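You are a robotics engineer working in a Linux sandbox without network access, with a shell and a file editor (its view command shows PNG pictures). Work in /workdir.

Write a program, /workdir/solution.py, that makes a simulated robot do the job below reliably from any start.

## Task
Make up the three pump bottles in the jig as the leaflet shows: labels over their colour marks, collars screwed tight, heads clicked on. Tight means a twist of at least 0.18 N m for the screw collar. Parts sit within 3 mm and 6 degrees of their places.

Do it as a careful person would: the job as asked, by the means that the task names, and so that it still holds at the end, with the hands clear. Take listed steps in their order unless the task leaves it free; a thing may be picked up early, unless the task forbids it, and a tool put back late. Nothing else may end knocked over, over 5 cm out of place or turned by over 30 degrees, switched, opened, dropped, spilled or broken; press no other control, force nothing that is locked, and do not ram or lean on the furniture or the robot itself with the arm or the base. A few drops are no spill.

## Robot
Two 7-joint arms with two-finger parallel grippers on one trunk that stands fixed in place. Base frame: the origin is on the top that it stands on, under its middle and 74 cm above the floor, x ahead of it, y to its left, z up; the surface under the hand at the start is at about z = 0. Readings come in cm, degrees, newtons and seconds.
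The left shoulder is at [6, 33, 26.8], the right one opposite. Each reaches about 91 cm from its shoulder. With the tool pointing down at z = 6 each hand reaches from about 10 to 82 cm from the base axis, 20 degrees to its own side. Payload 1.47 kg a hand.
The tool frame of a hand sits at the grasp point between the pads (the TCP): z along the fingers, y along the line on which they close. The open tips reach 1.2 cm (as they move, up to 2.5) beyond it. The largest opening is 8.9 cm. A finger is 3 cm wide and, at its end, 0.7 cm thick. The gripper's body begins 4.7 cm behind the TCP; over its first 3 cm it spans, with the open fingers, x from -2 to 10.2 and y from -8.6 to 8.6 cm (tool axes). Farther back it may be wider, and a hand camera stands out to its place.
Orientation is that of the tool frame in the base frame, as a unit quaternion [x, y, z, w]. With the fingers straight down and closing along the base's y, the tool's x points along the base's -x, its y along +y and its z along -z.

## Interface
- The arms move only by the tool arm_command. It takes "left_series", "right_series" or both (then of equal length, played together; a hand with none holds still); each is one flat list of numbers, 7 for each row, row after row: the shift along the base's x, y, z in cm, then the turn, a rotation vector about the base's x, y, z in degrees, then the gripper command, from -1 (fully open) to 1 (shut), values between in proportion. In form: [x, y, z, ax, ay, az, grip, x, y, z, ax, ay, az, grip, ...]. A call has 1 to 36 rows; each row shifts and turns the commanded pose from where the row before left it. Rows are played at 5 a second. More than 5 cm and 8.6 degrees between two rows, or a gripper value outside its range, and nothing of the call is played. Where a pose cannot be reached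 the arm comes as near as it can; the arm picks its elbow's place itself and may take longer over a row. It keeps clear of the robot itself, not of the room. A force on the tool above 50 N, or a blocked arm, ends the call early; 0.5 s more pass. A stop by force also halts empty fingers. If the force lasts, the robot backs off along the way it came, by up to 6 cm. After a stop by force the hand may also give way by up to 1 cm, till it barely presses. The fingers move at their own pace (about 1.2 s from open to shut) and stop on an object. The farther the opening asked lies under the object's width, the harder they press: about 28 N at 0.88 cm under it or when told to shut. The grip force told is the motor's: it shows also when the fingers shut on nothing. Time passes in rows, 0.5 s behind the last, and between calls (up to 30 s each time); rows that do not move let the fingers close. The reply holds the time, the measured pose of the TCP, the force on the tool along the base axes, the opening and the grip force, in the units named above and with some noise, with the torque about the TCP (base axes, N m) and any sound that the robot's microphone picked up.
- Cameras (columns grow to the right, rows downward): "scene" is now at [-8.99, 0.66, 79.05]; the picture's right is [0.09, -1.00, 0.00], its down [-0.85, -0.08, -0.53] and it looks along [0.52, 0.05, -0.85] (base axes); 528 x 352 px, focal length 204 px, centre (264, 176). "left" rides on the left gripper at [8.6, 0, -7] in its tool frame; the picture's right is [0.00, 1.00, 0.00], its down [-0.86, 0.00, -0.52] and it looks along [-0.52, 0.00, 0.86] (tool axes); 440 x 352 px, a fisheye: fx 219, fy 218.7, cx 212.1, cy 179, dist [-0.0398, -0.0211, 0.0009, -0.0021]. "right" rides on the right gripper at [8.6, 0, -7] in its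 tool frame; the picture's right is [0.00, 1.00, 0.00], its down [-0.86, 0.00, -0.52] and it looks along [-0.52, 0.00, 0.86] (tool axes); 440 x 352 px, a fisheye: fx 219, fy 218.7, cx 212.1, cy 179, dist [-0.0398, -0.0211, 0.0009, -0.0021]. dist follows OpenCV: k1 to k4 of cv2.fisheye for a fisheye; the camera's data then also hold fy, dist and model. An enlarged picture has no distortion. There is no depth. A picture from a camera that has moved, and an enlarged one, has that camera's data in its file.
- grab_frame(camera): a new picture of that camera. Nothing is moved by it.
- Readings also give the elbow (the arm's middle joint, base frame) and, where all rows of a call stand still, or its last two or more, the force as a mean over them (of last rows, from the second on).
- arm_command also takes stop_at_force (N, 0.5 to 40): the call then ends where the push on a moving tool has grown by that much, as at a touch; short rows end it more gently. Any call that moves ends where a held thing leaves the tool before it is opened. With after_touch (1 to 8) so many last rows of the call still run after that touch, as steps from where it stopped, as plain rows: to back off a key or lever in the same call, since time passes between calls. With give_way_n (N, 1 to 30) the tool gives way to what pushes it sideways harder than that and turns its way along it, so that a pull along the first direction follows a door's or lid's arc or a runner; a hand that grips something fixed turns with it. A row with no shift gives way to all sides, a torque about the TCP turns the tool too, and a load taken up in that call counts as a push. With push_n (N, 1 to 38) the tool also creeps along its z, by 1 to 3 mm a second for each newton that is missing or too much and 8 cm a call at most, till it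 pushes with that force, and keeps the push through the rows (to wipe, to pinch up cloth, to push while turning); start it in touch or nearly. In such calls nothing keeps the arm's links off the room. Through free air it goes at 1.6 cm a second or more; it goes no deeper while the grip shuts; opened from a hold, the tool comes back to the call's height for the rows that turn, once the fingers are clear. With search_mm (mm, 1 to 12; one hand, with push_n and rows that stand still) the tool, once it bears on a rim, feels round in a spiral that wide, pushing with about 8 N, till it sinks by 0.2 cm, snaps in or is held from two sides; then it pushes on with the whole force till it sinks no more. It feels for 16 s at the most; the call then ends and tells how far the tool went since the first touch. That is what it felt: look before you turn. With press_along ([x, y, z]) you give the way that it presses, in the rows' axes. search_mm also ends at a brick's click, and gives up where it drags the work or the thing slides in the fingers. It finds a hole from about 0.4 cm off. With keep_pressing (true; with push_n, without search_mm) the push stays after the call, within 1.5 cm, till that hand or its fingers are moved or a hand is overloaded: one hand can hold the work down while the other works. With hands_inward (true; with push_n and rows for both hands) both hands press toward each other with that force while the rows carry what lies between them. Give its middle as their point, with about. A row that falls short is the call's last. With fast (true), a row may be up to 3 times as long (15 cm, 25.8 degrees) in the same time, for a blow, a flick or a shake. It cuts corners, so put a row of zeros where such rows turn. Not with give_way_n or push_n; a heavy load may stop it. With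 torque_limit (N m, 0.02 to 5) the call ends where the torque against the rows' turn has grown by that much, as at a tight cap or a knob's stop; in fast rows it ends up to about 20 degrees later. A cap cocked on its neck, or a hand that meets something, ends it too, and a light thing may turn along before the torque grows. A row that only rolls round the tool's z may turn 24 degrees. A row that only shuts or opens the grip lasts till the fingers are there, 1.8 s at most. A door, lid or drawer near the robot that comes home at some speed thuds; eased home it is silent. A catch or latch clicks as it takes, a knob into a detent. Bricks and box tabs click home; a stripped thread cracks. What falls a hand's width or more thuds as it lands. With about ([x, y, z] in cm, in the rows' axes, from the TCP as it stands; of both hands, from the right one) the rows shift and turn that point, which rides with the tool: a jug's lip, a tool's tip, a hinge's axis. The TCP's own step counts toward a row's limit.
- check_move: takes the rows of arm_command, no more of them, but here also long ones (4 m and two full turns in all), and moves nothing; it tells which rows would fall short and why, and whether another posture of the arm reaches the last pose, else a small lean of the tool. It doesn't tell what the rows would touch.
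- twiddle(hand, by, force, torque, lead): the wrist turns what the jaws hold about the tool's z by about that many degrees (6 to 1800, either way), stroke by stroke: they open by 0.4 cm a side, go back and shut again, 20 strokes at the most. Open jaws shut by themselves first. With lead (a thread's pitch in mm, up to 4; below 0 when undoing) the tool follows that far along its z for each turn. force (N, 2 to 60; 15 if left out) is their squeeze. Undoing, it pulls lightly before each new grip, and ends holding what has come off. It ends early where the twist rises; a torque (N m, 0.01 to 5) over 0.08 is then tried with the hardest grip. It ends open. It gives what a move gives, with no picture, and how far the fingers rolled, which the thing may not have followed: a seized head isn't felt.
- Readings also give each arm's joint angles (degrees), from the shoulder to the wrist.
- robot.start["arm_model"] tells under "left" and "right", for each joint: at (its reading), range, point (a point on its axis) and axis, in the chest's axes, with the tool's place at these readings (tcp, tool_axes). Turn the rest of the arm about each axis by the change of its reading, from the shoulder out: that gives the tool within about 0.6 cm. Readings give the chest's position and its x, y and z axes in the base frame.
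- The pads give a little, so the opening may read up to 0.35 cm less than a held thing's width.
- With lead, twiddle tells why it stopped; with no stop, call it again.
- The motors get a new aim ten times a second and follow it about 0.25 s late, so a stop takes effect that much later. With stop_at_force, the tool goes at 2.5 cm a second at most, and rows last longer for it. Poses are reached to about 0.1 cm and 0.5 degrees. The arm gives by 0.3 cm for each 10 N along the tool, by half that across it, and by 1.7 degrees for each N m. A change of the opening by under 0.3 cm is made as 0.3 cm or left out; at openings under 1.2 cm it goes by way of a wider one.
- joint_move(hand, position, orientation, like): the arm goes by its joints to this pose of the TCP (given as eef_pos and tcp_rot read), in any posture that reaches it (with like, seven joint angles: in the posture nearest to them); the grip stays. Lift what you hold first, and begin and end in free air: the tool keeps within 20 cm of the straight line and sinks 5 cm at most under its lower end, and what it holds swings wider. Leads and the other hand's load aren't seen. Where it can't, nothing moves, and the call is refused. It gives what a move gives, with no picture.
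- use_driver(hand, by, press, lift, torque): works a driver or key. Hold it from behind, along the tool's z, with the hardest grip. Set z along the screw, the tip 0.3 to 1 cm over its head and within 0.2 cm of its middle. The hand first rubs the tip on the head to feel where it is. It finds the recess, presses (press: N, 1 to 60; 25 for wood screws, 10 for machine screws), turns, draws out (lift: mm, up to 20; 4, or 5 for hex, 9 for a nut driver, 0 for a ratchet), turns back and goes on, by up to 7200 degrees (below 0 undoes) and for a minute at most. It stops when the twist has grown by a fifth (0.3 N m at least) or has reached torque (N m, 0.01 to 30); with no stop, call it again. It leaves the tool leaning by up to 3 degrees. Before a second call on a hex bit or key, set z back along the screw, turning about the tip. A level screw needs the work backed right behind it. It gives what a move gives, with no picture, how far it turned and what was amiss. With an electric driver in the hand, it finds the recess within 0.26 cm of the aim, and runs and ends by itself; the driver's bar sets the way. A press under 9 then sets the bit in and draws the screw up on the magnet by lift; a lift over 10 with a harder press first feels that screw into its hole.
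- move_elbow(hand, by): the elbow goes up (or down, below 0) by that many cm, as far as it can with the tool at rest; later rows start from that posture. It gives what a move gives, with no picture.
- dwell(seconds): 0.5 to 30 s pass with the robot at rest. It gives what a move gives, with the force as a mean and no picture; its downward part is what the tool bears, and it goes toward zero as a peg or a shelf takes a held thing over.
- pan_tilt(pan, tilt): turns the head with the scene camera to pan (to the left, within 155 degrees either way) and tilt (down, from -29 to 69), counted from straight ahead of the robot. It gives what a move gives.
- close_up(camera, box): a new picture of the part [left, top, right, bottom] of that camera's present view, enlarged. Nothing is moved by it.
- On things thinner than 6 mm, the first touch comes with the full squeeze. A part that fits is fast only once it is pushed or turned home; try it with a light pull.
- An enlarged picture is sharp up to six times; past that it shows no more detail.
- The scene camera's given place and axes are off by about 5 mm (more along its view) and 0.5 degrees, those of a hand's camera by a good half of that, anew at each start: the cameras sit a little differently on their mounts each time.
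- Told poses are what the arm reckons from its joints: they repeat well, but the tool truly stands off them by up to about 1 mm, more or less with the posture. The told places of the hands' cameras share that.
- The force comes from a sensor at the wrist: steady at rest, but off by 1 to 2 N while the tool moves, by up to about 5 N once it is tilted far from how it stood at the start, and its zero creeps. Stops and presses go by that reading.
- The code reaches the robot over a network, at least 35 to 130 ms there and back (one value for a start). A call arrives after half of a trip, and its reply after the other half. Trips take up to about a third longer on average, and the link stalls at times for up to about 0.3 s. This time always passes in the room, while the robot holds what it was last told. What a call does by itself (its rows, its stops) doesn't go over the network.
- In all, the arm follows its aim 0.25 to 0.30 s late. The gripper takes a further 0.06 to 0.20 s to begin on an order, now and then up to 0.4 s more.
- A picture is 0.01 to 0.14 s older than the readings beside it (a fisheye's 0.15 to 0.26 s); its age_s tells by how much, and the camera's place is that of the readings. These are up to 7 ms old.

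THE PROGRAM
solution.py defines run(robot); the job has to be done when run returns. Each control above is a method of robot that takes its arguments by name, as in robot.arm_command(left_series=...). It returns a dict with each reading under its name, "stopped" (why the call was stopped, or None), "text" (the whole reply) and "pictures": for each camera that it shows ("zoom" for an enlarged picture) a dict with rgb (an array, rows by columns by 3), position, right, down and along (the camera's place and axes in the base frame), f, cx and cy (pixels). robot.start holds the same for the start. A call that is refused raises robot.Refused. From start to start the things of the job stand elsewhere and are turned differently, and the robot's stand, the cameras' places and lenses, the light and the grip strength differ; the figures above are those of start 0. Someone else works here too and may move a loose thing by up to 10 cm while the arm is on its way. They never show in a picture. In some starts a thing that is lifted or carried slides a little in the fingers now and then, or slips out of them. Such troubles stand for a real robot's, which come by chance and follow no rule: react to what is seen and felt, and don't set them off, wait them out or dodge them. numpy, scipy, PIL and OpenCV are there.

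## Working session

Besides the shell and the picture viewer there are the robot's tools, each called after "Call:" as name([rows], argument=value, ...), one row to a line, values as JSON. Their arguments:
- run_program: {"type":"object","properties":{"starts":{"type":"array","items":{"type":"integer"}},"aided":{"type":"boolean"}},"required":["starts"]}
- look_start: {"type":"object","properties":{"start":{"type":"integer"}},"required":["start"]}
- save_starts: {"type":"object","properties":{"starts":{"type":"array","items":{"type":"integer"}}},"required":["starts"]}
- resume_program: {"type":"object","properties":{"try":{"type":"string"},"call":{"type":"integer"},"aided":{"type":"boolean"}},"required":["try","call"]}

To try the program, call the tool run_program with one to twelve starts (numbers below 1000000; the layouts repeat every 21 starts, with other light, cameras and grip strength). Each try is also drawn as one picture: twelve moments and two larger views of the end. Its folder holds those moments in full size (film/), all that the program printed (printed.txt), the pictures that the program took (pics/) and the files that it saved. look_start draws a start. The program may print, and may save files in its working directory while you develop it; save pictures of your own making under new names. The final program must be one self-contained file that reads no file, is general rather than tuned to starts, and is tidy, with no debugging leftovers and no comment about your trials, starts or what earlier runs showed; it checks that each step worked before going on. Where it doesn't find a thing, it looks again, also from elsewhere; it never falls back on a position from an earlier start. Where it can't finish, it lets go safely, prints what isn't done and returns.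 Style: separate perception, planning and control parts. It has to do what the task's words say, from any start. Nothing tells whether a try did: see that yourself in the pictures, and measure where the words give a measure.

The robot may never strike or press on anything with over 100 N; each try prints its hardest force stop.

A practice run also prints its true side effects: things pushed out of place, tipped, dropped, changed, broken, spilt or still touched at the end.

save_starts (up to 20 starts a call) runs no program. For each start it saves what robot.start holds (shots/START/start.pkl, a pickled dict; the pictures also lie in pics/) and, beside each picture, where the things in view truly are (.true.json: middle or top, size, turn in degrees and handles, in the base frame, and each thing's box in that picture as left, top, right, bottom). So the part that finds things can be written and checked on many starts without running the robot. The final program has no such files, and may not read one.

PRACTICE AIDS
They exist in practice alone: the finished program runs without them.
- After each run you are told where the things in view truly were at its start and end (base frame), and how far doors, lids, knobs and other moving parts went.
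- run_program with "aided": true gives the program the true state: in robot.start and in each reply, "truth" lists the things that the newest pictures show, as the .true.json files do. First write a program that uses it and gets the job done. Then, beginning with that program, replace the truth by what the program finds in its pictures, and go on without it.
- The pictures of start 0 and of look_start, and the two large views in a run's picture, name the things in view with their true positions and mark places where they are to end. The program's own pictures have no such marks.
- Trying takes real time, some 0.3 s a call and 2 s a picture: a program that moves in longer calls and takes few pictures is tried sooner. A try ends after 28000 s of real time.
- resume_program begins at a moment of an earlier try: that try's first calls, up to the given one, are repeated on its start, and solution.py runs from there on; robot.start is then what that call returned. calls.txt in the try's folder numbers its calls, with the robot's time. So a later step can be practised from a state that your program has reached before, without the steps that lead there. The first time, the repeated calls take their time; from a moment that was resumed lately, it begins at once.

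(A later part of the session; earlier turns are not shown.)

Call:
run_program(starts=[4,8,13,18,19,2,3,5,7,10,15,21], aided=true)

```text
start 4: the program ran to its end; ended at 2064 s after 1385 calls; force stops 0; side effects: none; picture: runs/023_start4/film.png
truly, at the start (base frame, cm): pink refill bottle middle [34.0, 12.3, 6.3], turned -150.0 degrees; pump insert middle [46.0, 27.5, 7.7], turned -90.0 degrees; green refill bottle middle [49.6, 39.0, 2.2], turned -20.0 degrees; pump insert middle [46.0, 21.5, 7.7], turned -90.0 degrees; blue refill bottle middle [45.5, -37.8, 6.3], turned 79.0 degrees; pump insert middle [46.0, 15.5, 7.7], turned -90.0 degrees; screw collar middle [35.8, -43.5, 1.5], turned -79.0 degrees; pump head middle [15.7, -4.9, 1.3], turned 47.0 degrees; screw collar middle [26.4, -14.5, 1.8], turned 55.0 degrees; pump head middle [24.4, -36.4, 2.2], turned -10.0 degrees; screw collar middle [52.9, -30.4, 1.5], turned -73.0 degrees; pump head middle [37.9, -31.3, 2.2], turned -139.0 degrees; bottle jig middle [39.0, -5.5, 3.1], turned -90.0 degrees; pump kit board middle [37.0, -5.5, 5.2], turned -90.0 degrees; pump bottle leaflet middle [64.2, -5.2, 13.3], turned -91.0 degrees
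truly, at the end (base frame, cm): pink refill bottle middle [39.0, 3.0, 7.7], turned -92.0 degrees; pump insert middle [39.0, 3.0, 10.5], turned -122.0 degrees; green refill bottle middle [39.0, -5.5, 7.7], turned -92.0 degrees; pump insert middle [39.1, -5.5, 10.5], turned -127.0 degrees; blue refill bottle middle [39.0, -14.0, 7.7], turned -92.0 degrees; pump insert middle [39.0, -14.0, 10.5], turned -123.0 degrees; screw collar middle [39.0, -14.0, 12.7], turned 128.0 degrees; pump head middle [37.9, -13.9, 16.8], turned -93.0 degrees; screw collar middle [39.0, -5.5, 12.7], turned -117.0 degrees; pump head middle [38.0, 3.0, 16.7], turned -93.0 degrees; screw collar middle [39.0, 3.0, 12.7], turned 167.0 degrees; pump head middle [38.0, -5.5, 16.8], turned -93.0 degrees

start 8: the program ran to its end; ended at 1674 s after 1077 calls; force stops 0; side effects: none; picture: runs/023_start8/film.png
truly, at the start (base frame, cm): pink refill bottle middle [27.2, -0.7, 6.3], turned 20.0 degrees; pump insert middle [46.0, 17.5, 7.7], turned -90.0 degrees; green refill bottle middle [28.5, -11.2, 6.3], turned 83.0 degrees; pump insert middle [46.0, 11.5, 7.7], turned -90.0 degrees; blue refill bottle middle [47.8, -19.3, 6.3], turned -149.0 degrees; pump insert middle [46.0, 5.5, 7.7], turned -90.0 degrees; screw collar middle [47.4, -45.1, 1.8], turned 53.0 degrees; pump head middle [44.8, -37.9, 2.2], turned -125.0 degrees; screw collar middle [23.2, -41.0, 1.8], turned 59.0 degrees; pump head middle [41.0, -53.9, 1.3], turned -95.0 degrees; screw collar middle [29.7, -43.8, 1.8], turned -55.0 degrees; pump head middle [15.4, -27.1, 1.3], turned 95.0 degrees; bottle jig middle [39.0, -15.5, 3.1], turned -90.0 degrees; pump bottle leaflet middle [64.1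, -12.8, 13.3], turned -91.0 degrees; pump kit board middle [37.0, -15.5, 5.2], turned -90.0 degrees
truly, at the end (base frame, cm): pink refill bottle middle [39.0, -7.0, 7.7], turned -92.0 degrees; pump insert middle [39.0, -7.1, 10.5], turned -129.0 degrees; green refill bottle middle [39.0, -15.5, 7.7], turned -92.0 degrees; pump insert middle [39.0, -15.6, 10.5], turned -111.0 degrees; blue refill bottle middle [39.0, -24.0, 7.7], turned -92.0 degrees; pump insert middle [39.0, -24.1, 10.5], turned -103.0 degrees; screw collar middle [39.0, -15.5, 12.7], turned -96.0 degrees; pump head middle [38.0, -15.5, 16.8], turned -93.0 degrees; screw collar middle [39.0, -7.0, 12.7], turned -125.0 degrees; pump head middle [38.0, -24.0, 16.7], turned -94.0 degrees; screw collar middle [39.0, -24.0, 12.7], turned 142.0 degrees; pump head middle [37.9, -7.1, 16.7], turned -91.0 degrees; bottle jig middle [39.0, -15.5, 3.1], turned -90.0 degrees; pump kit board middle [37.0, -15.5, 5.2], turned -90.0 degrees

start 13: the program ran to its end; ended at 2366 s after 1626 calls; force stops 0; side effects: none; picture: runs/023_start13/film.png
truly, at the start (base frame, cm): pink refill bottle middle [59.2, 23.4, 2.2], turned -120.0 degrees; pump insert middle [46.0, 27.5, 7.7], turned -90.0 degrees; green refill bottle middle [23.6, 23.6, 6.3], turned -37.0 degrees; pump insert middle [46.0, 21.5, 7.7], turned -90.0 degrees; blue refill bottle middle [49.9, -10.6, 6.3], turned -32.0 degrees; pump insert middle [46.0, 15.5, 7.7], turned -90.0 degrees; screw collar middle [49.1, 1.9, 1.8], turned -30.0 degrees; pump head middle [32.9, -47.2, 1.3], turned 160.0 degrees; screw collar middle [49.1, -17.7, 1.8], turned -14.0 degrees; pump head middle [45.0, -35.0, 2.2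], turned -148.0 degrees; screw collar middle [25.8, -5.5, 1.8], turned -2.0 degrees; pump head middle [26.2, -34.9, 2.2], turned -103.0 degrees; bottle jig middle [39.0, -5.5, 3.1], turned -90.0 degrees; pump kit board middle [37.0, -5.5, 5.2], turned -90.0 degrees; pump bottle leaflet middle [64.0, -5.5, 13.3], turned -90.0 degrees
truly, at the end (base frame, cm): pink refill bottle middle [39.0, 3.0, 7.7], turned -92.0 degrees; pump insert middle [39.0, 3.0, 10.5], turned -119.0 degrees; green refill bottle middle [39.0, -5.5, 7.7], turned -92.0 degrees; pump insert middle [39.0, -5.5, 10.5], turned -121.0 degrees; blue refill bottle middle [39.0, -14.0, 7.7], turned -92.0 degrees; pump insert middle [39.0, -14.1, 10.5], turned -112.0 degrees; screw collar middle [39.0, -5.5, 12.7], turned 115.0 degrees; pump head middle [38.0, -14.0, 16.8], turned -93.0 degrees; screw collar middle [39.0, -14.0, 12.7], turned 149.0 degrees; pump head middle [37.9, 3.0, 16.8], turned -92.0 degrees; screw collar middle [39.0, 3.0, 12.7], turned 117.0 degrees; pump head middle [37.9, -5.4, 16.8], turned -93.0 degrees

start 18: the program ran to its end; ended at 2280 s after 1483 calls; force stops 0; side effects: none; picture: runs/023_start18/film.png
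truly, at the start (base frame, cm): pink refill bottle middle [24.2, 3.2, 6.3], turned -56.0 degrees; pump insert middle [46.0, 37.5, 7.7], turned -90.0 degrees; green refill bottle middle [37.7, 38.8, 6.3], turned 74.0 degrees; pump insert middle [46.0, 31.5, 7.7], turned -90.0 degrees; blue refill bottle middle [43.8, -24.0, 6.3], turned 104.0 degrees; pump insert middle [46.0, 25.5, 7.7], turned -90.0 degrees; screw collar middle [50.8, 15.3, 1.8], turned 100.0 degrees; pump head middle [29.7, -20.7, 2.2], turned -3.0 degrees; screw collar middle [35.0, -30.9, 1.8], turned 114.0 degrees; pump head middle [46.5, -33.6, 1.0], turned 23.0 degrees; screw collar middle [29.5, -11.1, 1.8], turned 106.0 degrees; pump head middle [50.0, -10.7, 2.2], turned 32.0 degrees; bottle jig middle [39.0, 4.5, 3.1], turned -90.0 degrees; pump kit board middle [37.0, 4.5, 5.2], turned -90.0 degrees; pump bottle leaflet middle [64.4, 1.1, 13.3], turned -89.0 degrees
truly, at the end (base frame, cm): pink refill bottle middle [39.0, 13.0, 7.7], turned -92.0 degrees; pump insert middle [39.0, 13.0, 10.5], turned -148.0 degrees; green refill bottle middle [39.0, 4.5, 7.7], turned -92.0 degrees; pump insert middle [39.1, 4.5, 10.5], turned -136.0 degrees; blue refill bottle middle [39.0, -4.0, 7.7], turned -92.0 degrees; pump insert middle [39.0, -3.9, 10.5], turned 132.0 degrees; screw collar middle [39.0, 4.5, 12.7], turned 150.0 degrees; pump head middle [37.9, 13.1, 16.8], turned -93.0 degrees; screw collar middle [39.0, 13.0, 12.7], turned -47.0 degrees; pump head middle [37.9, -3.9, 16.7], turned -91.0 degrees; screw collar middle [39.0, -4.0, 12.7], turned -112.0 degrees; pump head middle [38.0, 4.6, 16.7], turned -93.0 degrees; bottle jig middle [39.0, 4.5, 3.1], turned -90.0 degrees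; pump kit board middle [37.0, 4.5, 5.2], turned -90.0 degrees

start 19: the program ran to its end; ended at 1598 s after 1039 calls; force stops 0; side effects: none; picture: runs/023_start19/film.png
truly, at the start (base frame, cm): pink refill bottle middle [25.3, 15.0, 6.3], turned -64.0 degrees; pump insert middle [46.0, 27.5, 7.7], turned -90.0 degrees; green refill bottle middle [60.1, 23.2, 2.2], turned 122.0 degrees; pump insert middle [46.0, 21.5, 7.7], turned -90.0 degrees; blue refill bottle middle [45.2, -38.0, 6.3], turned -87.0 degrees; pump insert middle [46.0, 15.5, 7.7], turned -90.0 degrees; screw collar middle [25.4, 6.1, 1.8], turned 40.0 degrees; pump head middle [31.5, -39.7, 2.2], turned -67.0 degrees; screw collar middle [42.5, -32.5, 1.8], turned -88.0 degrees; pump head middle [47.5, -25.4, 2.2], turned -177.0 degrees; screw collar middle [48.1, -12.2, 1.8], turned 56.0 degrees; pump head middle [15.7, -5.1, 1.3], turned 131.0 degrees; bottle jig middle [39.0, -5.5, 3.1], turned -90.0 degrees; pump kit board middle [37.0, -5.5, 5.2], turned -90.0 degrees; pump bottle leaflet middle [63.8, -6.3, 13.3], turned -90.0 degrees
truly, at the end (base frame, cm): pink refill bottle middle [39.1, 3.0, 7.7], turned -90.0 degrees; pump insert middle [39.1, 3.0, 10.5], turned -130.0 degrees; green refill bottle middle [39.1, -5.5, 7.7], turned -90.0 degrees; pump insert middle [39.0, -5.4, 10.5], turned -118.0 degrees; blue refill bottle middle [39.0, -14.0, 7.7], turned -89.0 degrees; pump insert middle [39.0, -14.0, 10.5], turned -109.0 degrees; screw collar middle [39.1, -5.5, 12.7], turned -176.0 degrees; pump head middle [38.0, -5.4, 16.7], turned -91.0 degrees; screw collar middle [39.1, 3.0, 12.7], turned 124.0 degrees; pump head middle [38.0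, 3.0, 16.8], turned -90.0 degrees; screw collar middle [39.0, -14.0, 12.7], turned -136.0 degrees; pump head middle [39.5, -13.1, 16.7], turned 152.0 degrees

start 2: the program ran to its end; ended at 4077 s after 2831 calls; force stops 0; side effects: none; picture: runs/023_start2/film.png
truly, at the start (base frame, cm): pink refill bottle middle [26.7, 29.5, 2.8], turned 3.0 degrees; pump insert middle [46.0, 17.5, 7.7], turned -90.0 degrees; green refill bottle middle [37.9, 6.9, 6.3], turned 75.0 degrees; pump insert middle [46.0, 11.5, 7.7], turned -90.0 degrees; blue refill bottle middle [49.3, -46.7, 6.3], turned 162.0 degrees; pump insert middle [46.0, 5.5, 7.7], turned -90.0 degrees; screw collar middle [49.5, -15.7, 1.8], turned -145.0 degrees; pump head middle [25.4, -16.2, 2.2], turned 129.0 degrees; screw collar middle [38.0, -38.1, 1.8], turned 165.0 degrees; pump head middle [48.4, -25.9, 2.2], turned -49.0 degrees; screw collar middle [24.7, -40.6, 1.8], turned -175.0 degrees; pump head middle [25.8, -50.7, 2.2], turned 43.0 degrees; bottle jig middle [39.0, -15.5, 3.1], turned -90.0 degrees; pump kit board middle [37.0, -15.5, 5.2], turned -90.0 degrees; pump bottle leaflet middle [64.0, -15.5, 13.3], turned -90.0 degrees
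truly, at the end (base frame, cm): pink refill bottle middle [39.0, -7.0, 7.7], turned -90.0 degrees; pump insert middle [39.0, -7.0, 10.5], turned -118.0 degrees; green refill bottle middle [39.0, -15.5, 7.7], turned -91.0 degrees; pump insert middle [39.0, -15.6, 10.5], turned -115.0 degrees; blue refill bottle middle [39.1, -24.0, 7.7], turned -89.0 degrees; pump insert middle [39.1, -24.0, 10.5], turned -134.0 degrees; screw collar middle [39.1, -24.0, 12.7], turned -28.0 degrees; pump head middle [38.0, -6.9, 16.7], turned -91.0 degrees; screw collar middle [39.0, -15.5, 12.7], turned 52.0 degrees; pump head middle [38.0, -23.9, 16.7], turned -91.0 degrees; screw collar middle [39.0, -7.0, 12.7], turned 53.0 degrees; pump head middle [27.7, 6.1, 1.9], turned 147.0 degrees; bottle jig middle [39.0, -15.5, 3.1], turned -90.0 degrees; pump kit board middle [37.0, -15.5, 5.2], turned -90.0 degrees

start 3: the program ran to its end; ended at 1523 s after 934 calls; force stops 0; side effects: none; picture: runs/023_start3/film.png
truly, at the start (base frame, cm): pink refill bottle middle [21.4, 21.5, 6.3], turned -141.0 degrees; pump insert middle [41.0, 32.5, 7.7], turned -90.0 degrees; green refill bottle middle [24.0, 45.4, 2.8], turned -178.0 degrees; pump insert middle [41.0, 26.5, 7.7], turned -90.0 degrees; blue refill bottle middle [25.3, 1.1, 6.3], turned -65.0 degrees; pump insert middle [41.0, 20.5, 7.7], turned -90.0 degrees; screw collar middle [41.5, -31.7, 1.8], turned 143.0 degrees; pump head middle [17.2, 7.6, 2.2], turned -46.0 degrees; screw collar middle [44.4, 0.0, 1.8], turned 52.0 degrees; pump head middle [21.7, -7.3, 2.2], turned 141.0 degrees; screw collar middle [33.4, -38.3, 1.5], turned 96.0 degrees; pump head middle [32.2, -29.7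, 2.2], turned -154.0 degrees; bottle jig middle [34.0, -0.5, 3.1], turned -90.0 degrees; pump kit board middle [32.0, -0.5, 5.2], turned -90.0 degrees; pump bottle leaflet middle [59.0, -2.9, 13.3], turned -88.0 degrees
truly, at the end (base frame, cm): pink refill bottle middle [34.0, 8.0, 7.7], turned -92.0 degrees; pump insert middle [34.0, 8.0, 10.5], turned -135.0 degrees; green refill bottle middle [34.0, -0.5, 7.7], turned -92.0 degrees; pump insert middle [34.0, -0.5, 10.5], turned -137.0 degrees; blue refill bottle middle [34.0, -9.0, 7.7], turned -92.0 degrees; pump insert middle [34.0, -9.0, 10.5], turned -127.0 degrees; screw collar middle [34.0, -0.5, 12.7], turned 27.0 degrees; pump head middle [32.9, -0.4, 16.8], turned -92.0 degrees; screw collar middle [34.0, -9.0, 12.7], turned -157.0 degrees; pump head middle [33.0, -9.0, 16.8], turned -93.0 degrees; screw collar middle [34.0, 8.0, 12.7], turned -1.0 degrees; pump head middle [33.0, 8.1, 16.7], turned -93.0 degrees; bottle jig middle [34.0, -0.5, 3.1], turned -90.0 degrees

start 5: the program ran to its end; ended at 2072 s after 1356 calls; force stops 0; side effects: none; picture: runs/023_start5/film.png
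truly, at the start (base frame, cm): pink refill bottle middle [22.0, -9.7, 6.3], turned -7.0 degrees; pump insert middle [41.0, 12.5, 7.7], turned -90.0 degrees; green refill bottle middle [43.7, 24.1, 2.2], turned 24.0 degrees; pump insert middle [41.0, 6.5, 7.7], turned -90.0 degrees; blue refill bottle middle [45.0, -39.5, 6.3], turned -50.0 degrees; pump insert middle [41.0, 0.5, 7.7], turned -90.0 degrees; screw collar middle [43.3, -18.3, 1.8], turned 172.0 degrees; pump head middle [46.2, -24.6, 2.2], turned 166.0 degrees; screw collar middle [38.5, -39.5, 1.8], turned -10.0 degrees; pump head middle [39.0, -51.9, 2.2], turned 7.0 degrees; screw collar middle [16.0, -41.5, 1.5], turned -143.0 degrees; pump head middle [18.7, -56.1, 2.2], turned 55.0 degrees; pump bottle leaflet middle [59.5, -21.4, 13.3], turned -89.0 degrees; bottle jig middle [34.0, -20.5, 3.1], turned -90.0 degrees; pump kit board middle [32.0, -20.5, 5.2], turned -90.0 degrees
truly, at the end (base frame, cm): pink refill bottle middle [34.0, -12.0, 7.7], turned -92.0 degrees; pump insert middle [34.0, -12.0, 10.5], turned -104.0 degrees; green refill bottle middle [34.0, -20.5, 7.7], turned -92.0 degrees; pump insert middle [34.0, -20.5, 10.5], turned -116.0 degrees; blue refill bottle middle [34.0, -29.0, 7.7], turned -92.0 degrees; pump insert middle [34.1, -29.0, 10.5], turned -121.0 degrees; screw collar middle [34.0, -12.0, 12.7], turned -66.0 degrees; pump head middle [33.0, -11.9, 16.8], turned -92.0 degrees; screw collar middle [34.0, -20.5, 12.7], turned -169.0 degrees; pump head middle [32.9, -20.5, 16.7], turned -91.0 degrees; screw collar middle [34.0, -29.0, 12.7], turned -43.0 degrees; pump head middle [33.0, -28.9, 16.8], turned -93.0 degrees; bottle jig middle [34.0, -20.5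, 3.1], turned -90.0 degrees; pump kit board middle [32.0, -20.5, 5.2], turned -90.0 degrees; pump bottle leaflet middle [59.5, -21.4, 13.3], turned -89.0 degrees

start 7: the program ran to its end; ended at 2204 s after 1452 calls; force stops 0; side effects: none; picture: runs/023_start7/film.png
truly, at the start (base frame, cm): pink refill bottle middle [29.9, -6.8, 6.3], turned -121.0 degrees; pump insert middle [46.0, 17.5, 7.7], turned -90.0 degrees; green refill bottle middle [36.4, 19.3, 6.3], turned 151.0 degrees; pump insert middle [46.0, 11.5, 7.7], turned -90.0 degrees; blue refill bottle middle [44.0, -41.3, 6.3], turned 21.0 degrees; pump insert middle [46.0, 5.5, 7.7], turned -90.0 degrees; screw collar middle [42.1, -47.6, 1.8], turned -2.0 degrees; pump head middle [35.6, -43.1, 2.2], turned -58.0 degrees; screw collar middle [34.3, -53.6, 1.4], turned 168.0 degrees; pump head middle [30.2, -16.2, 2.2], turned -30.0 degrees; screw collar middle [49.0, -22.8, 1.8], turned 149.0 degrees; pump head middle [26.6, -41.4, 2.2], turned 43.0 degrees; pump bottle leaflet middle [64.1, -14.6, 13.3], turned -92.0 degrees; bottle jig middle [39.0, -15.5, 3.1], turned -90.0 degrees; pump kit board middle [37.0, -15.5, 5.2], turned -90.0 degrees
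truly, at the end (base frame, cm): pink refill bottle middle [39.0, -7.0, 7.7], turned -92.0 degrees; pump insert middle [39.0, -7.0, 10.5], turned -110.0 degrees; green refill bottle middle [39.0, -15.5, 7.7], turned -92.0 degrees; pump insert middle [39.0, -15.5, 10.5], turned -113.0 degrees; blue refill bottle middle [39.0, -24.0, 7.7], turned -92.0 degrees; pump insert middle [39.0, -24.0, 10.5], turned -110.0 degrees; screw collar middle [39.0, -15.5, 12.7], turned -152.0 degrees; pump head middle [37.9, -15.5, 16.7], turned -93.0 degrees; screw collar middle [39.0, -24.0, 12.7], turned 2.0 degrees; pump head middle [38.0, -7.0, 16.8], turned -93.0 degrees; screw collar middle [39.0, -7.0, 12.7], turned -24.0 degrees; pump head middle [37.9, -24.0, 16.9], turned -92.0 degrees; bottle jig middle [39.0, -15.5, 3.1], turned -90.0 degrees; pump kit board middle [37.0, -15.5, 5.2], turned -90.0 degrees

start 10: the program ran to its end; ended at 2381 s after 1597 calls; force stops 0; side effects: none; picture: runs/023_start10/film.png
truly, at the start (base frame, cm): pink refill bottle middle [24.6, 33.3, 6.3], turned 64.0 degrees; pump insert middle [46.0, 37.5, 7.7], turned -90.0 degrees; green refill bottle middle [40.0, 33.2, 6.3], turned 95.0 degrees; pump insert middle [46.0, 31.5, 7.7], turned -90.0 degrees; blue refill bottle middle [49.4, -23.7, 6.3], turned 154.0 degrees; pump insert middle [46.0, 25.5, 7.7], turned -90.0 degrees; screw collar middle [20.9, 9.6, 1.4], turned 72.0 degrees; pump head middle [37.1, -14.7, 2.2], turned 125.0 degrees; screw collar middle [43.6, -14.3, 1.8], turned 62.0 degrees; pump head middle [24.1, -11.7, 2.2], turned -12.0 degrees; screw collar middle [21.3, -1.8, 1.6], turned 109.0 degrees; pump head middle [39.2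, -33.1, 1.3], turned 168.0 degrees; pump bottle leaflet middle [64.1, 2.6, 13.3], turned -88.0 degrees; bottle jig middle [39.0, 4.5, 3.1], turned -90.0 degrees; pump kit board middle [37.0, 4.5, 5.2], turned -90.0 degrees
truly, at the end (base frame, cm): pink refill bottle middle [39.0, 13.0, 7.7], turned -92.0 degrees; pump insert middle [39.0, 13.0, 10.5], turned -126.0 degrees; green refill bottle middle [39.0, 4.5, 7.7], turned -92.0 degrees; pump insert middle [39.0, 4.4, 10.5], turned -134.0 degrees; blue refill bottle middle [39.0, -4.0, 7.7], turned -92.0 degrees; pump insert middle [39.0, -4.0, 10.5], turned -121.0 degrees; screw collar middle [39.0, 13.0, 12.7], turned -168.0 degrees; pump head middle [38.0, 4.5, 16.7], turned -93.0 degrees; screw collar middle [39.0, -4.0, 12.7], turned -109.0 degrees; pump head middle [37.9, -3.9, 16.7], turned -93.0 degrees; screw collar middle [39.0, 4.5, 12.7], turned 61.0 degrees; pump head middle [37.9, 13.0, 16.8], turned -93.0 degrees; bottle jig middle [39.0, 4.5, 3.1], turned -90.0 degrees; pump kit board middle [37.0, 4.5, 5.2], turned -90.0 degrees

start 15: the program ran to its end; ended at 1102 s after 767 calls; force stops 0; side effects: none; picture: runs/023_start15/film.png
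truly, at the start (base frame, cm): pink refill bottle middle [20.6, 14.0, 6.3], turned 115.0 degrees; pump insert middle [41.0, 32.5, 7.7], turned -90.0 degrees; green refill bottle middle [18.6, 26.2, 6.3], turned -70.0 degrees; pump insert middle [41.0, 26.5, 7.7], turned -90.0 degrees; blue refill bottle middle [42.1, -37.2, 6.3], turned 100.0 degrees; pump insert middle [41.0, 20.5, 7.7], turned -90.0 degrees; screw collar middle [42.0, -5.4, 1.8], turned 168.0 degrees; pump head middle [23.0, 0.5, 2.2], turned -93.0 degrees; screw collar middle [43.6, -19.5, 1.8], turned 25.0 degrees; pump head middle [18.6, -5.6, 2.2], turned -179.0 degrees; screw collar middle [17.3, -13.1, 1.8], turned -161.0 degrees; pump head middle [23.2, -39.4, 1.3], turned -108.0 degrees; pump bottle leaflet middle [58.9, -0.2, 13.3], turned -90.0 degrees; bottle jig middle [34.0, -0.5, 3.1], turned -90.0 degrees; pump kit board middle [32.0, -0.5, 5.2], turned -90.0 degrees
truly, at the end (base frame, cm): pink refill bottle middle [33.9, 8.0, 7.7], turned -90.0 degrees; pump insert middle [33.9, 8.0, 10.5], turned -123.0 degrees; green refill bottle middle [34.0, -0.5, 7.7], turned -90.0 degrees; pump insert middle [34.1, -0.5, 10.5], turned -129.0 degrees; blue refill bottle middle [33.9, -9.0, 7.7], turned -90.0 degrees; pump insert middle [48.0, -8.8, 0.9], turned 172.0 degrees; screw collar middle [42.0, -5.4, 1.8], turned 168.0 degrees; pump head middle [22.9, 0.5, 2.2], turned -93.0 degrees; screw collar middle [43.6, -19.5, 1.8], turned 25.0 degrees; pump head middle [18.6, -5.6, 2.2], turned -179.0 degrees; screw collar middle [17.3, -13.1, 1.8], turned -161.0 degrees; pump head middle [23.2, -39.4, 1.3], turned -108.0 degrees; bottle jig middle [34.0, -0.5, 3.1], turned -90.0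 degrees

start 21: the program ran to its end; ended at 1545 s after 939 calls; force stops 0; side effects: none; picture: runs/023_start21/film.png
truly, at the start (base frame, cm): pink refill bottle middle [30.7, 2.8, 6.3], turned 91.0 degrees; pump insert middle [46.0, 37.5, 7.7], turned -90.0 degrees; green refill bottle middle [39.2, 36.2, 6.3], turned 52.0 degrees; pump insert middle [46.0, 31.5, 7.7], turned -90.0 degrees; blue refill bottle middle [42.9, -20.0, 6.3], turned 77.0 degrees; pump insert middle [46.0, 25.5, 7.7], turned -90.0 degrees; screw collar middle [35.3, -15.2, 1.8], turned 165.0 degrees; pump head middle [25.7, 11.5, 2.2], turned 42.0 degrees; screw collar middle [25.4, -13.8, 1.8], turned -81.0 degrees; pump head middle [22.2, -1.6, 2.2], turned -37.0 degrees; screw collar middle [43.7, -33.1, 1.6], turned 171.0 degrees; pump head middle [34.2, -31.1, 2.2], turned -35.0 degrees; bottle jig middle [39.0, 4.5, 3.1], turned -90.0 degrees; pump kit board middle [37.0, 4.5, 5.2], turned -90.0 degrees; pump bottle leaflet middle [63.6, 5.2, 13.3], turned -90.0 degrees
truly, at the end (base frame, cm): pink refill bottle middle [39.0, 13.0, 7.7], turned -92.0 degrees; pump insert middle [39.0, 13.0, 10.5], turned -130.0 degrees; green refill bottle middle [39.0, 4.5, 7.7], turned -92.0 degrees; pump insert middle [39.0, 4.5, 10.5], turned -127.0 degrees; blue refill bottle middle [39.0, -4.0, 7.7], turned -92.0 degrees; pump insert middle [39.1, -4.0, 10.5], turned -128.0 degrees; screw collar middle [39.0, 4.5, 12.7], turned -12.0 degrees; pump head middle [38.0, 13.0, 16.8], turned -93.0 degrees; screw collar middle [39.0, 13.0, 12.7], turned 122.0 degrees; pump head middle [38.0, -3.9, 16.7], turned -92.0 degrees; screw collar middle [39.0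, -4.0, 12.7], turned 152.0 degrees; pump head middle [38.0, 4.5, 16.8], turned -92.0 degrees; bottle jig middle [39.0, 4.5, 3.1], turned -90.0 degrees; pump kit board middle [37.0, 4.5, 5.2], turned -90.0 degrees
```

```bash
cd /workdir && cp -r src src_023 && for s in 4 8 13 18 19 2 3 5 7 10 15 21; do echo "== $s"; grep -E "Setback|Giving|Not done|All three|does not sit|REFUSED|other posture|Traceback|thud|left the|end real" runs/023_start$s/log.txt | cut -c1-170 | head -50; done
```

```text
== 4
1385 2064 All three bottles are made up.
1385 2064 end real 2143 cpu 93
== 8
434 663 Setback: the collar is not where it was.
1077 1674 All three bottles are made up.
1077 1674 end real 1754 cpu 78
== 13
1626 2366 All three bottles are made up.
1626 2366 end real 2432 cpu 98
== 18
523 683 Setback: the insert does not go into its place.
614 884 other posture [ 23.01 -61.09   0.45 122.25   1.6   73.85  -1.42] [  69.1  -33.6  -10.    90.3  151.2  -83.2 -153.2]
636 917    ## arm_command stopped in row 5 (left hand): the held thing left the tool; the commanded pose is now the measured one None
636 917 Setback: the left hand was stopped in row 5 (left hand): the held thing left the tool; the commanded pose is now the measured one.
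678 983 other posture [ 23.01 -61.09   0.45 122.25   1.6   73.85  -1.42] [  68.7  -33.7   -9.9   90.4  151.5  -83.  -153.3]
697 1011 Setback: the collar is not where it was.
713 1034 Setback: no camera can be brought to look.
728 1059 Setback: no camera can be brought to look.
743 1082 Setback: no camera can be brought to look.
995 1604 other posture [ 23.01 -61.09   0.45 122.25   1.6   73.85  -1.42] [  69.3  -33.9   -9.8   90.8  150.7  -83.  -152.5]
1108 1773    ## arm_command stopped in row 9 (left hand): the held thing left the tool; the commanded pose is now the measured one None
1108 1773 Setback: the left hand was stopped in row 9 (left hand): the held thing left the tool; the commanded pose is now the measured one.
1483 2280 All three bottles are made up.
1483 2280 end real 2389 cpu 113
== 19
205 293    ## arm_command stopped in row 10 (right hand): the held thing left the tool; the commanded pose is now the measured one thud
205 293 Setback: the right hand was stopped in row 10 (right hand): the held thing left the tool; the commanded pose is now the measured one.
861 1402 Setback: the right hand was stopped in row 3 (right hand): the arm was blocked (forearm on something outside); the commanded pose is now the measured one.
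885 1428 Setback: the hand met something on its way to the head.
909 1454 Setback: the hand met something on its way to the head.
937 1485 Setback: the hand met something on its way to the head.
965 1515 Setback: the hand met something on its way to the head.
989 1541 Setback: the hand met something on its way to the head.
1013 1568 Setback: the hand met something on its way to the head.
1037 1594 Setback: the hand met something on its way to the head.
1038 1596 Giving up: the hand met something on its way to the head.
1039 1598 Not done: the left head, the middle head, the right head.
1039 1598 end real 1686 cpu 93
== 2
456 616 Setback: the collar is not where it was.
825 1328    ## joint_move stopped (right hand): the held thing left the tool; the commanded pose is now the measured one thud
825 1328 Setback: the right arm was stopped on its way: stopped (right hand): the held thing left the tool; the commanded pose is now the measured one.
937 1484    ## arm_command stopped in row 9 (right hand): the held thing left the tool; the commanded pose is now the measured one None
937 1484 Setback: the right hand was stopped in row 9 (right hand): the held thing left the tool; the commanded pose is now the measured one.
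2816 4056 Giving up: the work does not come to an end.
2831 4077 Not done: the left head, the middle head, the right head.
2831 4077 end real 4252 cpu 263
== 3
934 1523 All three bottles are made up.
934 1523 end real 1658 cpu 72
== 5
436 595 Setback: the collar is not where it was.
649 1024 Setback: the insert is not to be seen in its place.
655 1028 Setback: the insert is not to be seen in its place.
661 1032 Setback: the insert is not to be seen in its place.
716 1123 Setback: the insert is not to be seen in its place.
722 1127 Setback: the insert is not to be seen in its place.
728 1131 Setback: the insert is not to be seen in its place.
1356 2072 All three bottles are made up.
1356 2072 end real 2175 cpu 129
== 7
1452 2204 All three bottles are made up.
1452 2204 end real 2151 cpu 86
== 10
1597 2381 All three bottles are made up.
1597 2381 end real 2417 cpu 91
== 15
84 106 Setback: no camera can be brought to look.
119 172 Setback: no camera can be brought to look.
154 227 Setback: no camera can be brought to look.
189 283 Setback: no camera can be brought to look.
224 337 Setback: no camera can be brought to look.
259 391 Setback: no camera can be brought to look.
551 793 Setback: the insert has turned in the fingers.
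622 882 Setback: the insert is not in its place.
667 948 Setback: the insert is no longer where it was.
690 983 other posture [ -29.03  -89.26   -5.17  123.19  -14.85   98.23 -100.24] [ 47.5 -78.1  19.1 115.5 -45.2 136.9 -44.5]
701 997 Setback: the insert is no longer where it was.
764 1094 Setback: no camera can be brought to look.
765 1097 Giving up: no camera can be brought to look.
767 1102 Not done: the left insert, the left collar, the left head, the middle insert, the middle collar, the middle head, the right insert, the right collar, the right h
767 1102 end real 915 cpu 97
== 21
435 687 other posture [ 23.   -61.06   0.44 122.23   1.6   73.84  -1.43] [  68.5  -33.7   -9.7   90.4  151.4  -82.8 -153.3]
756 1291 other posture [ 18.03 -61.51  -3.91 121.82 -14.27  75.69  12.74] [ -57.5  -35.7   12.4   91.7 -142.7  -86.9  145.1]
939 1545 All three bottles are made up.
939 1545 end real 1726 cpu 76
```

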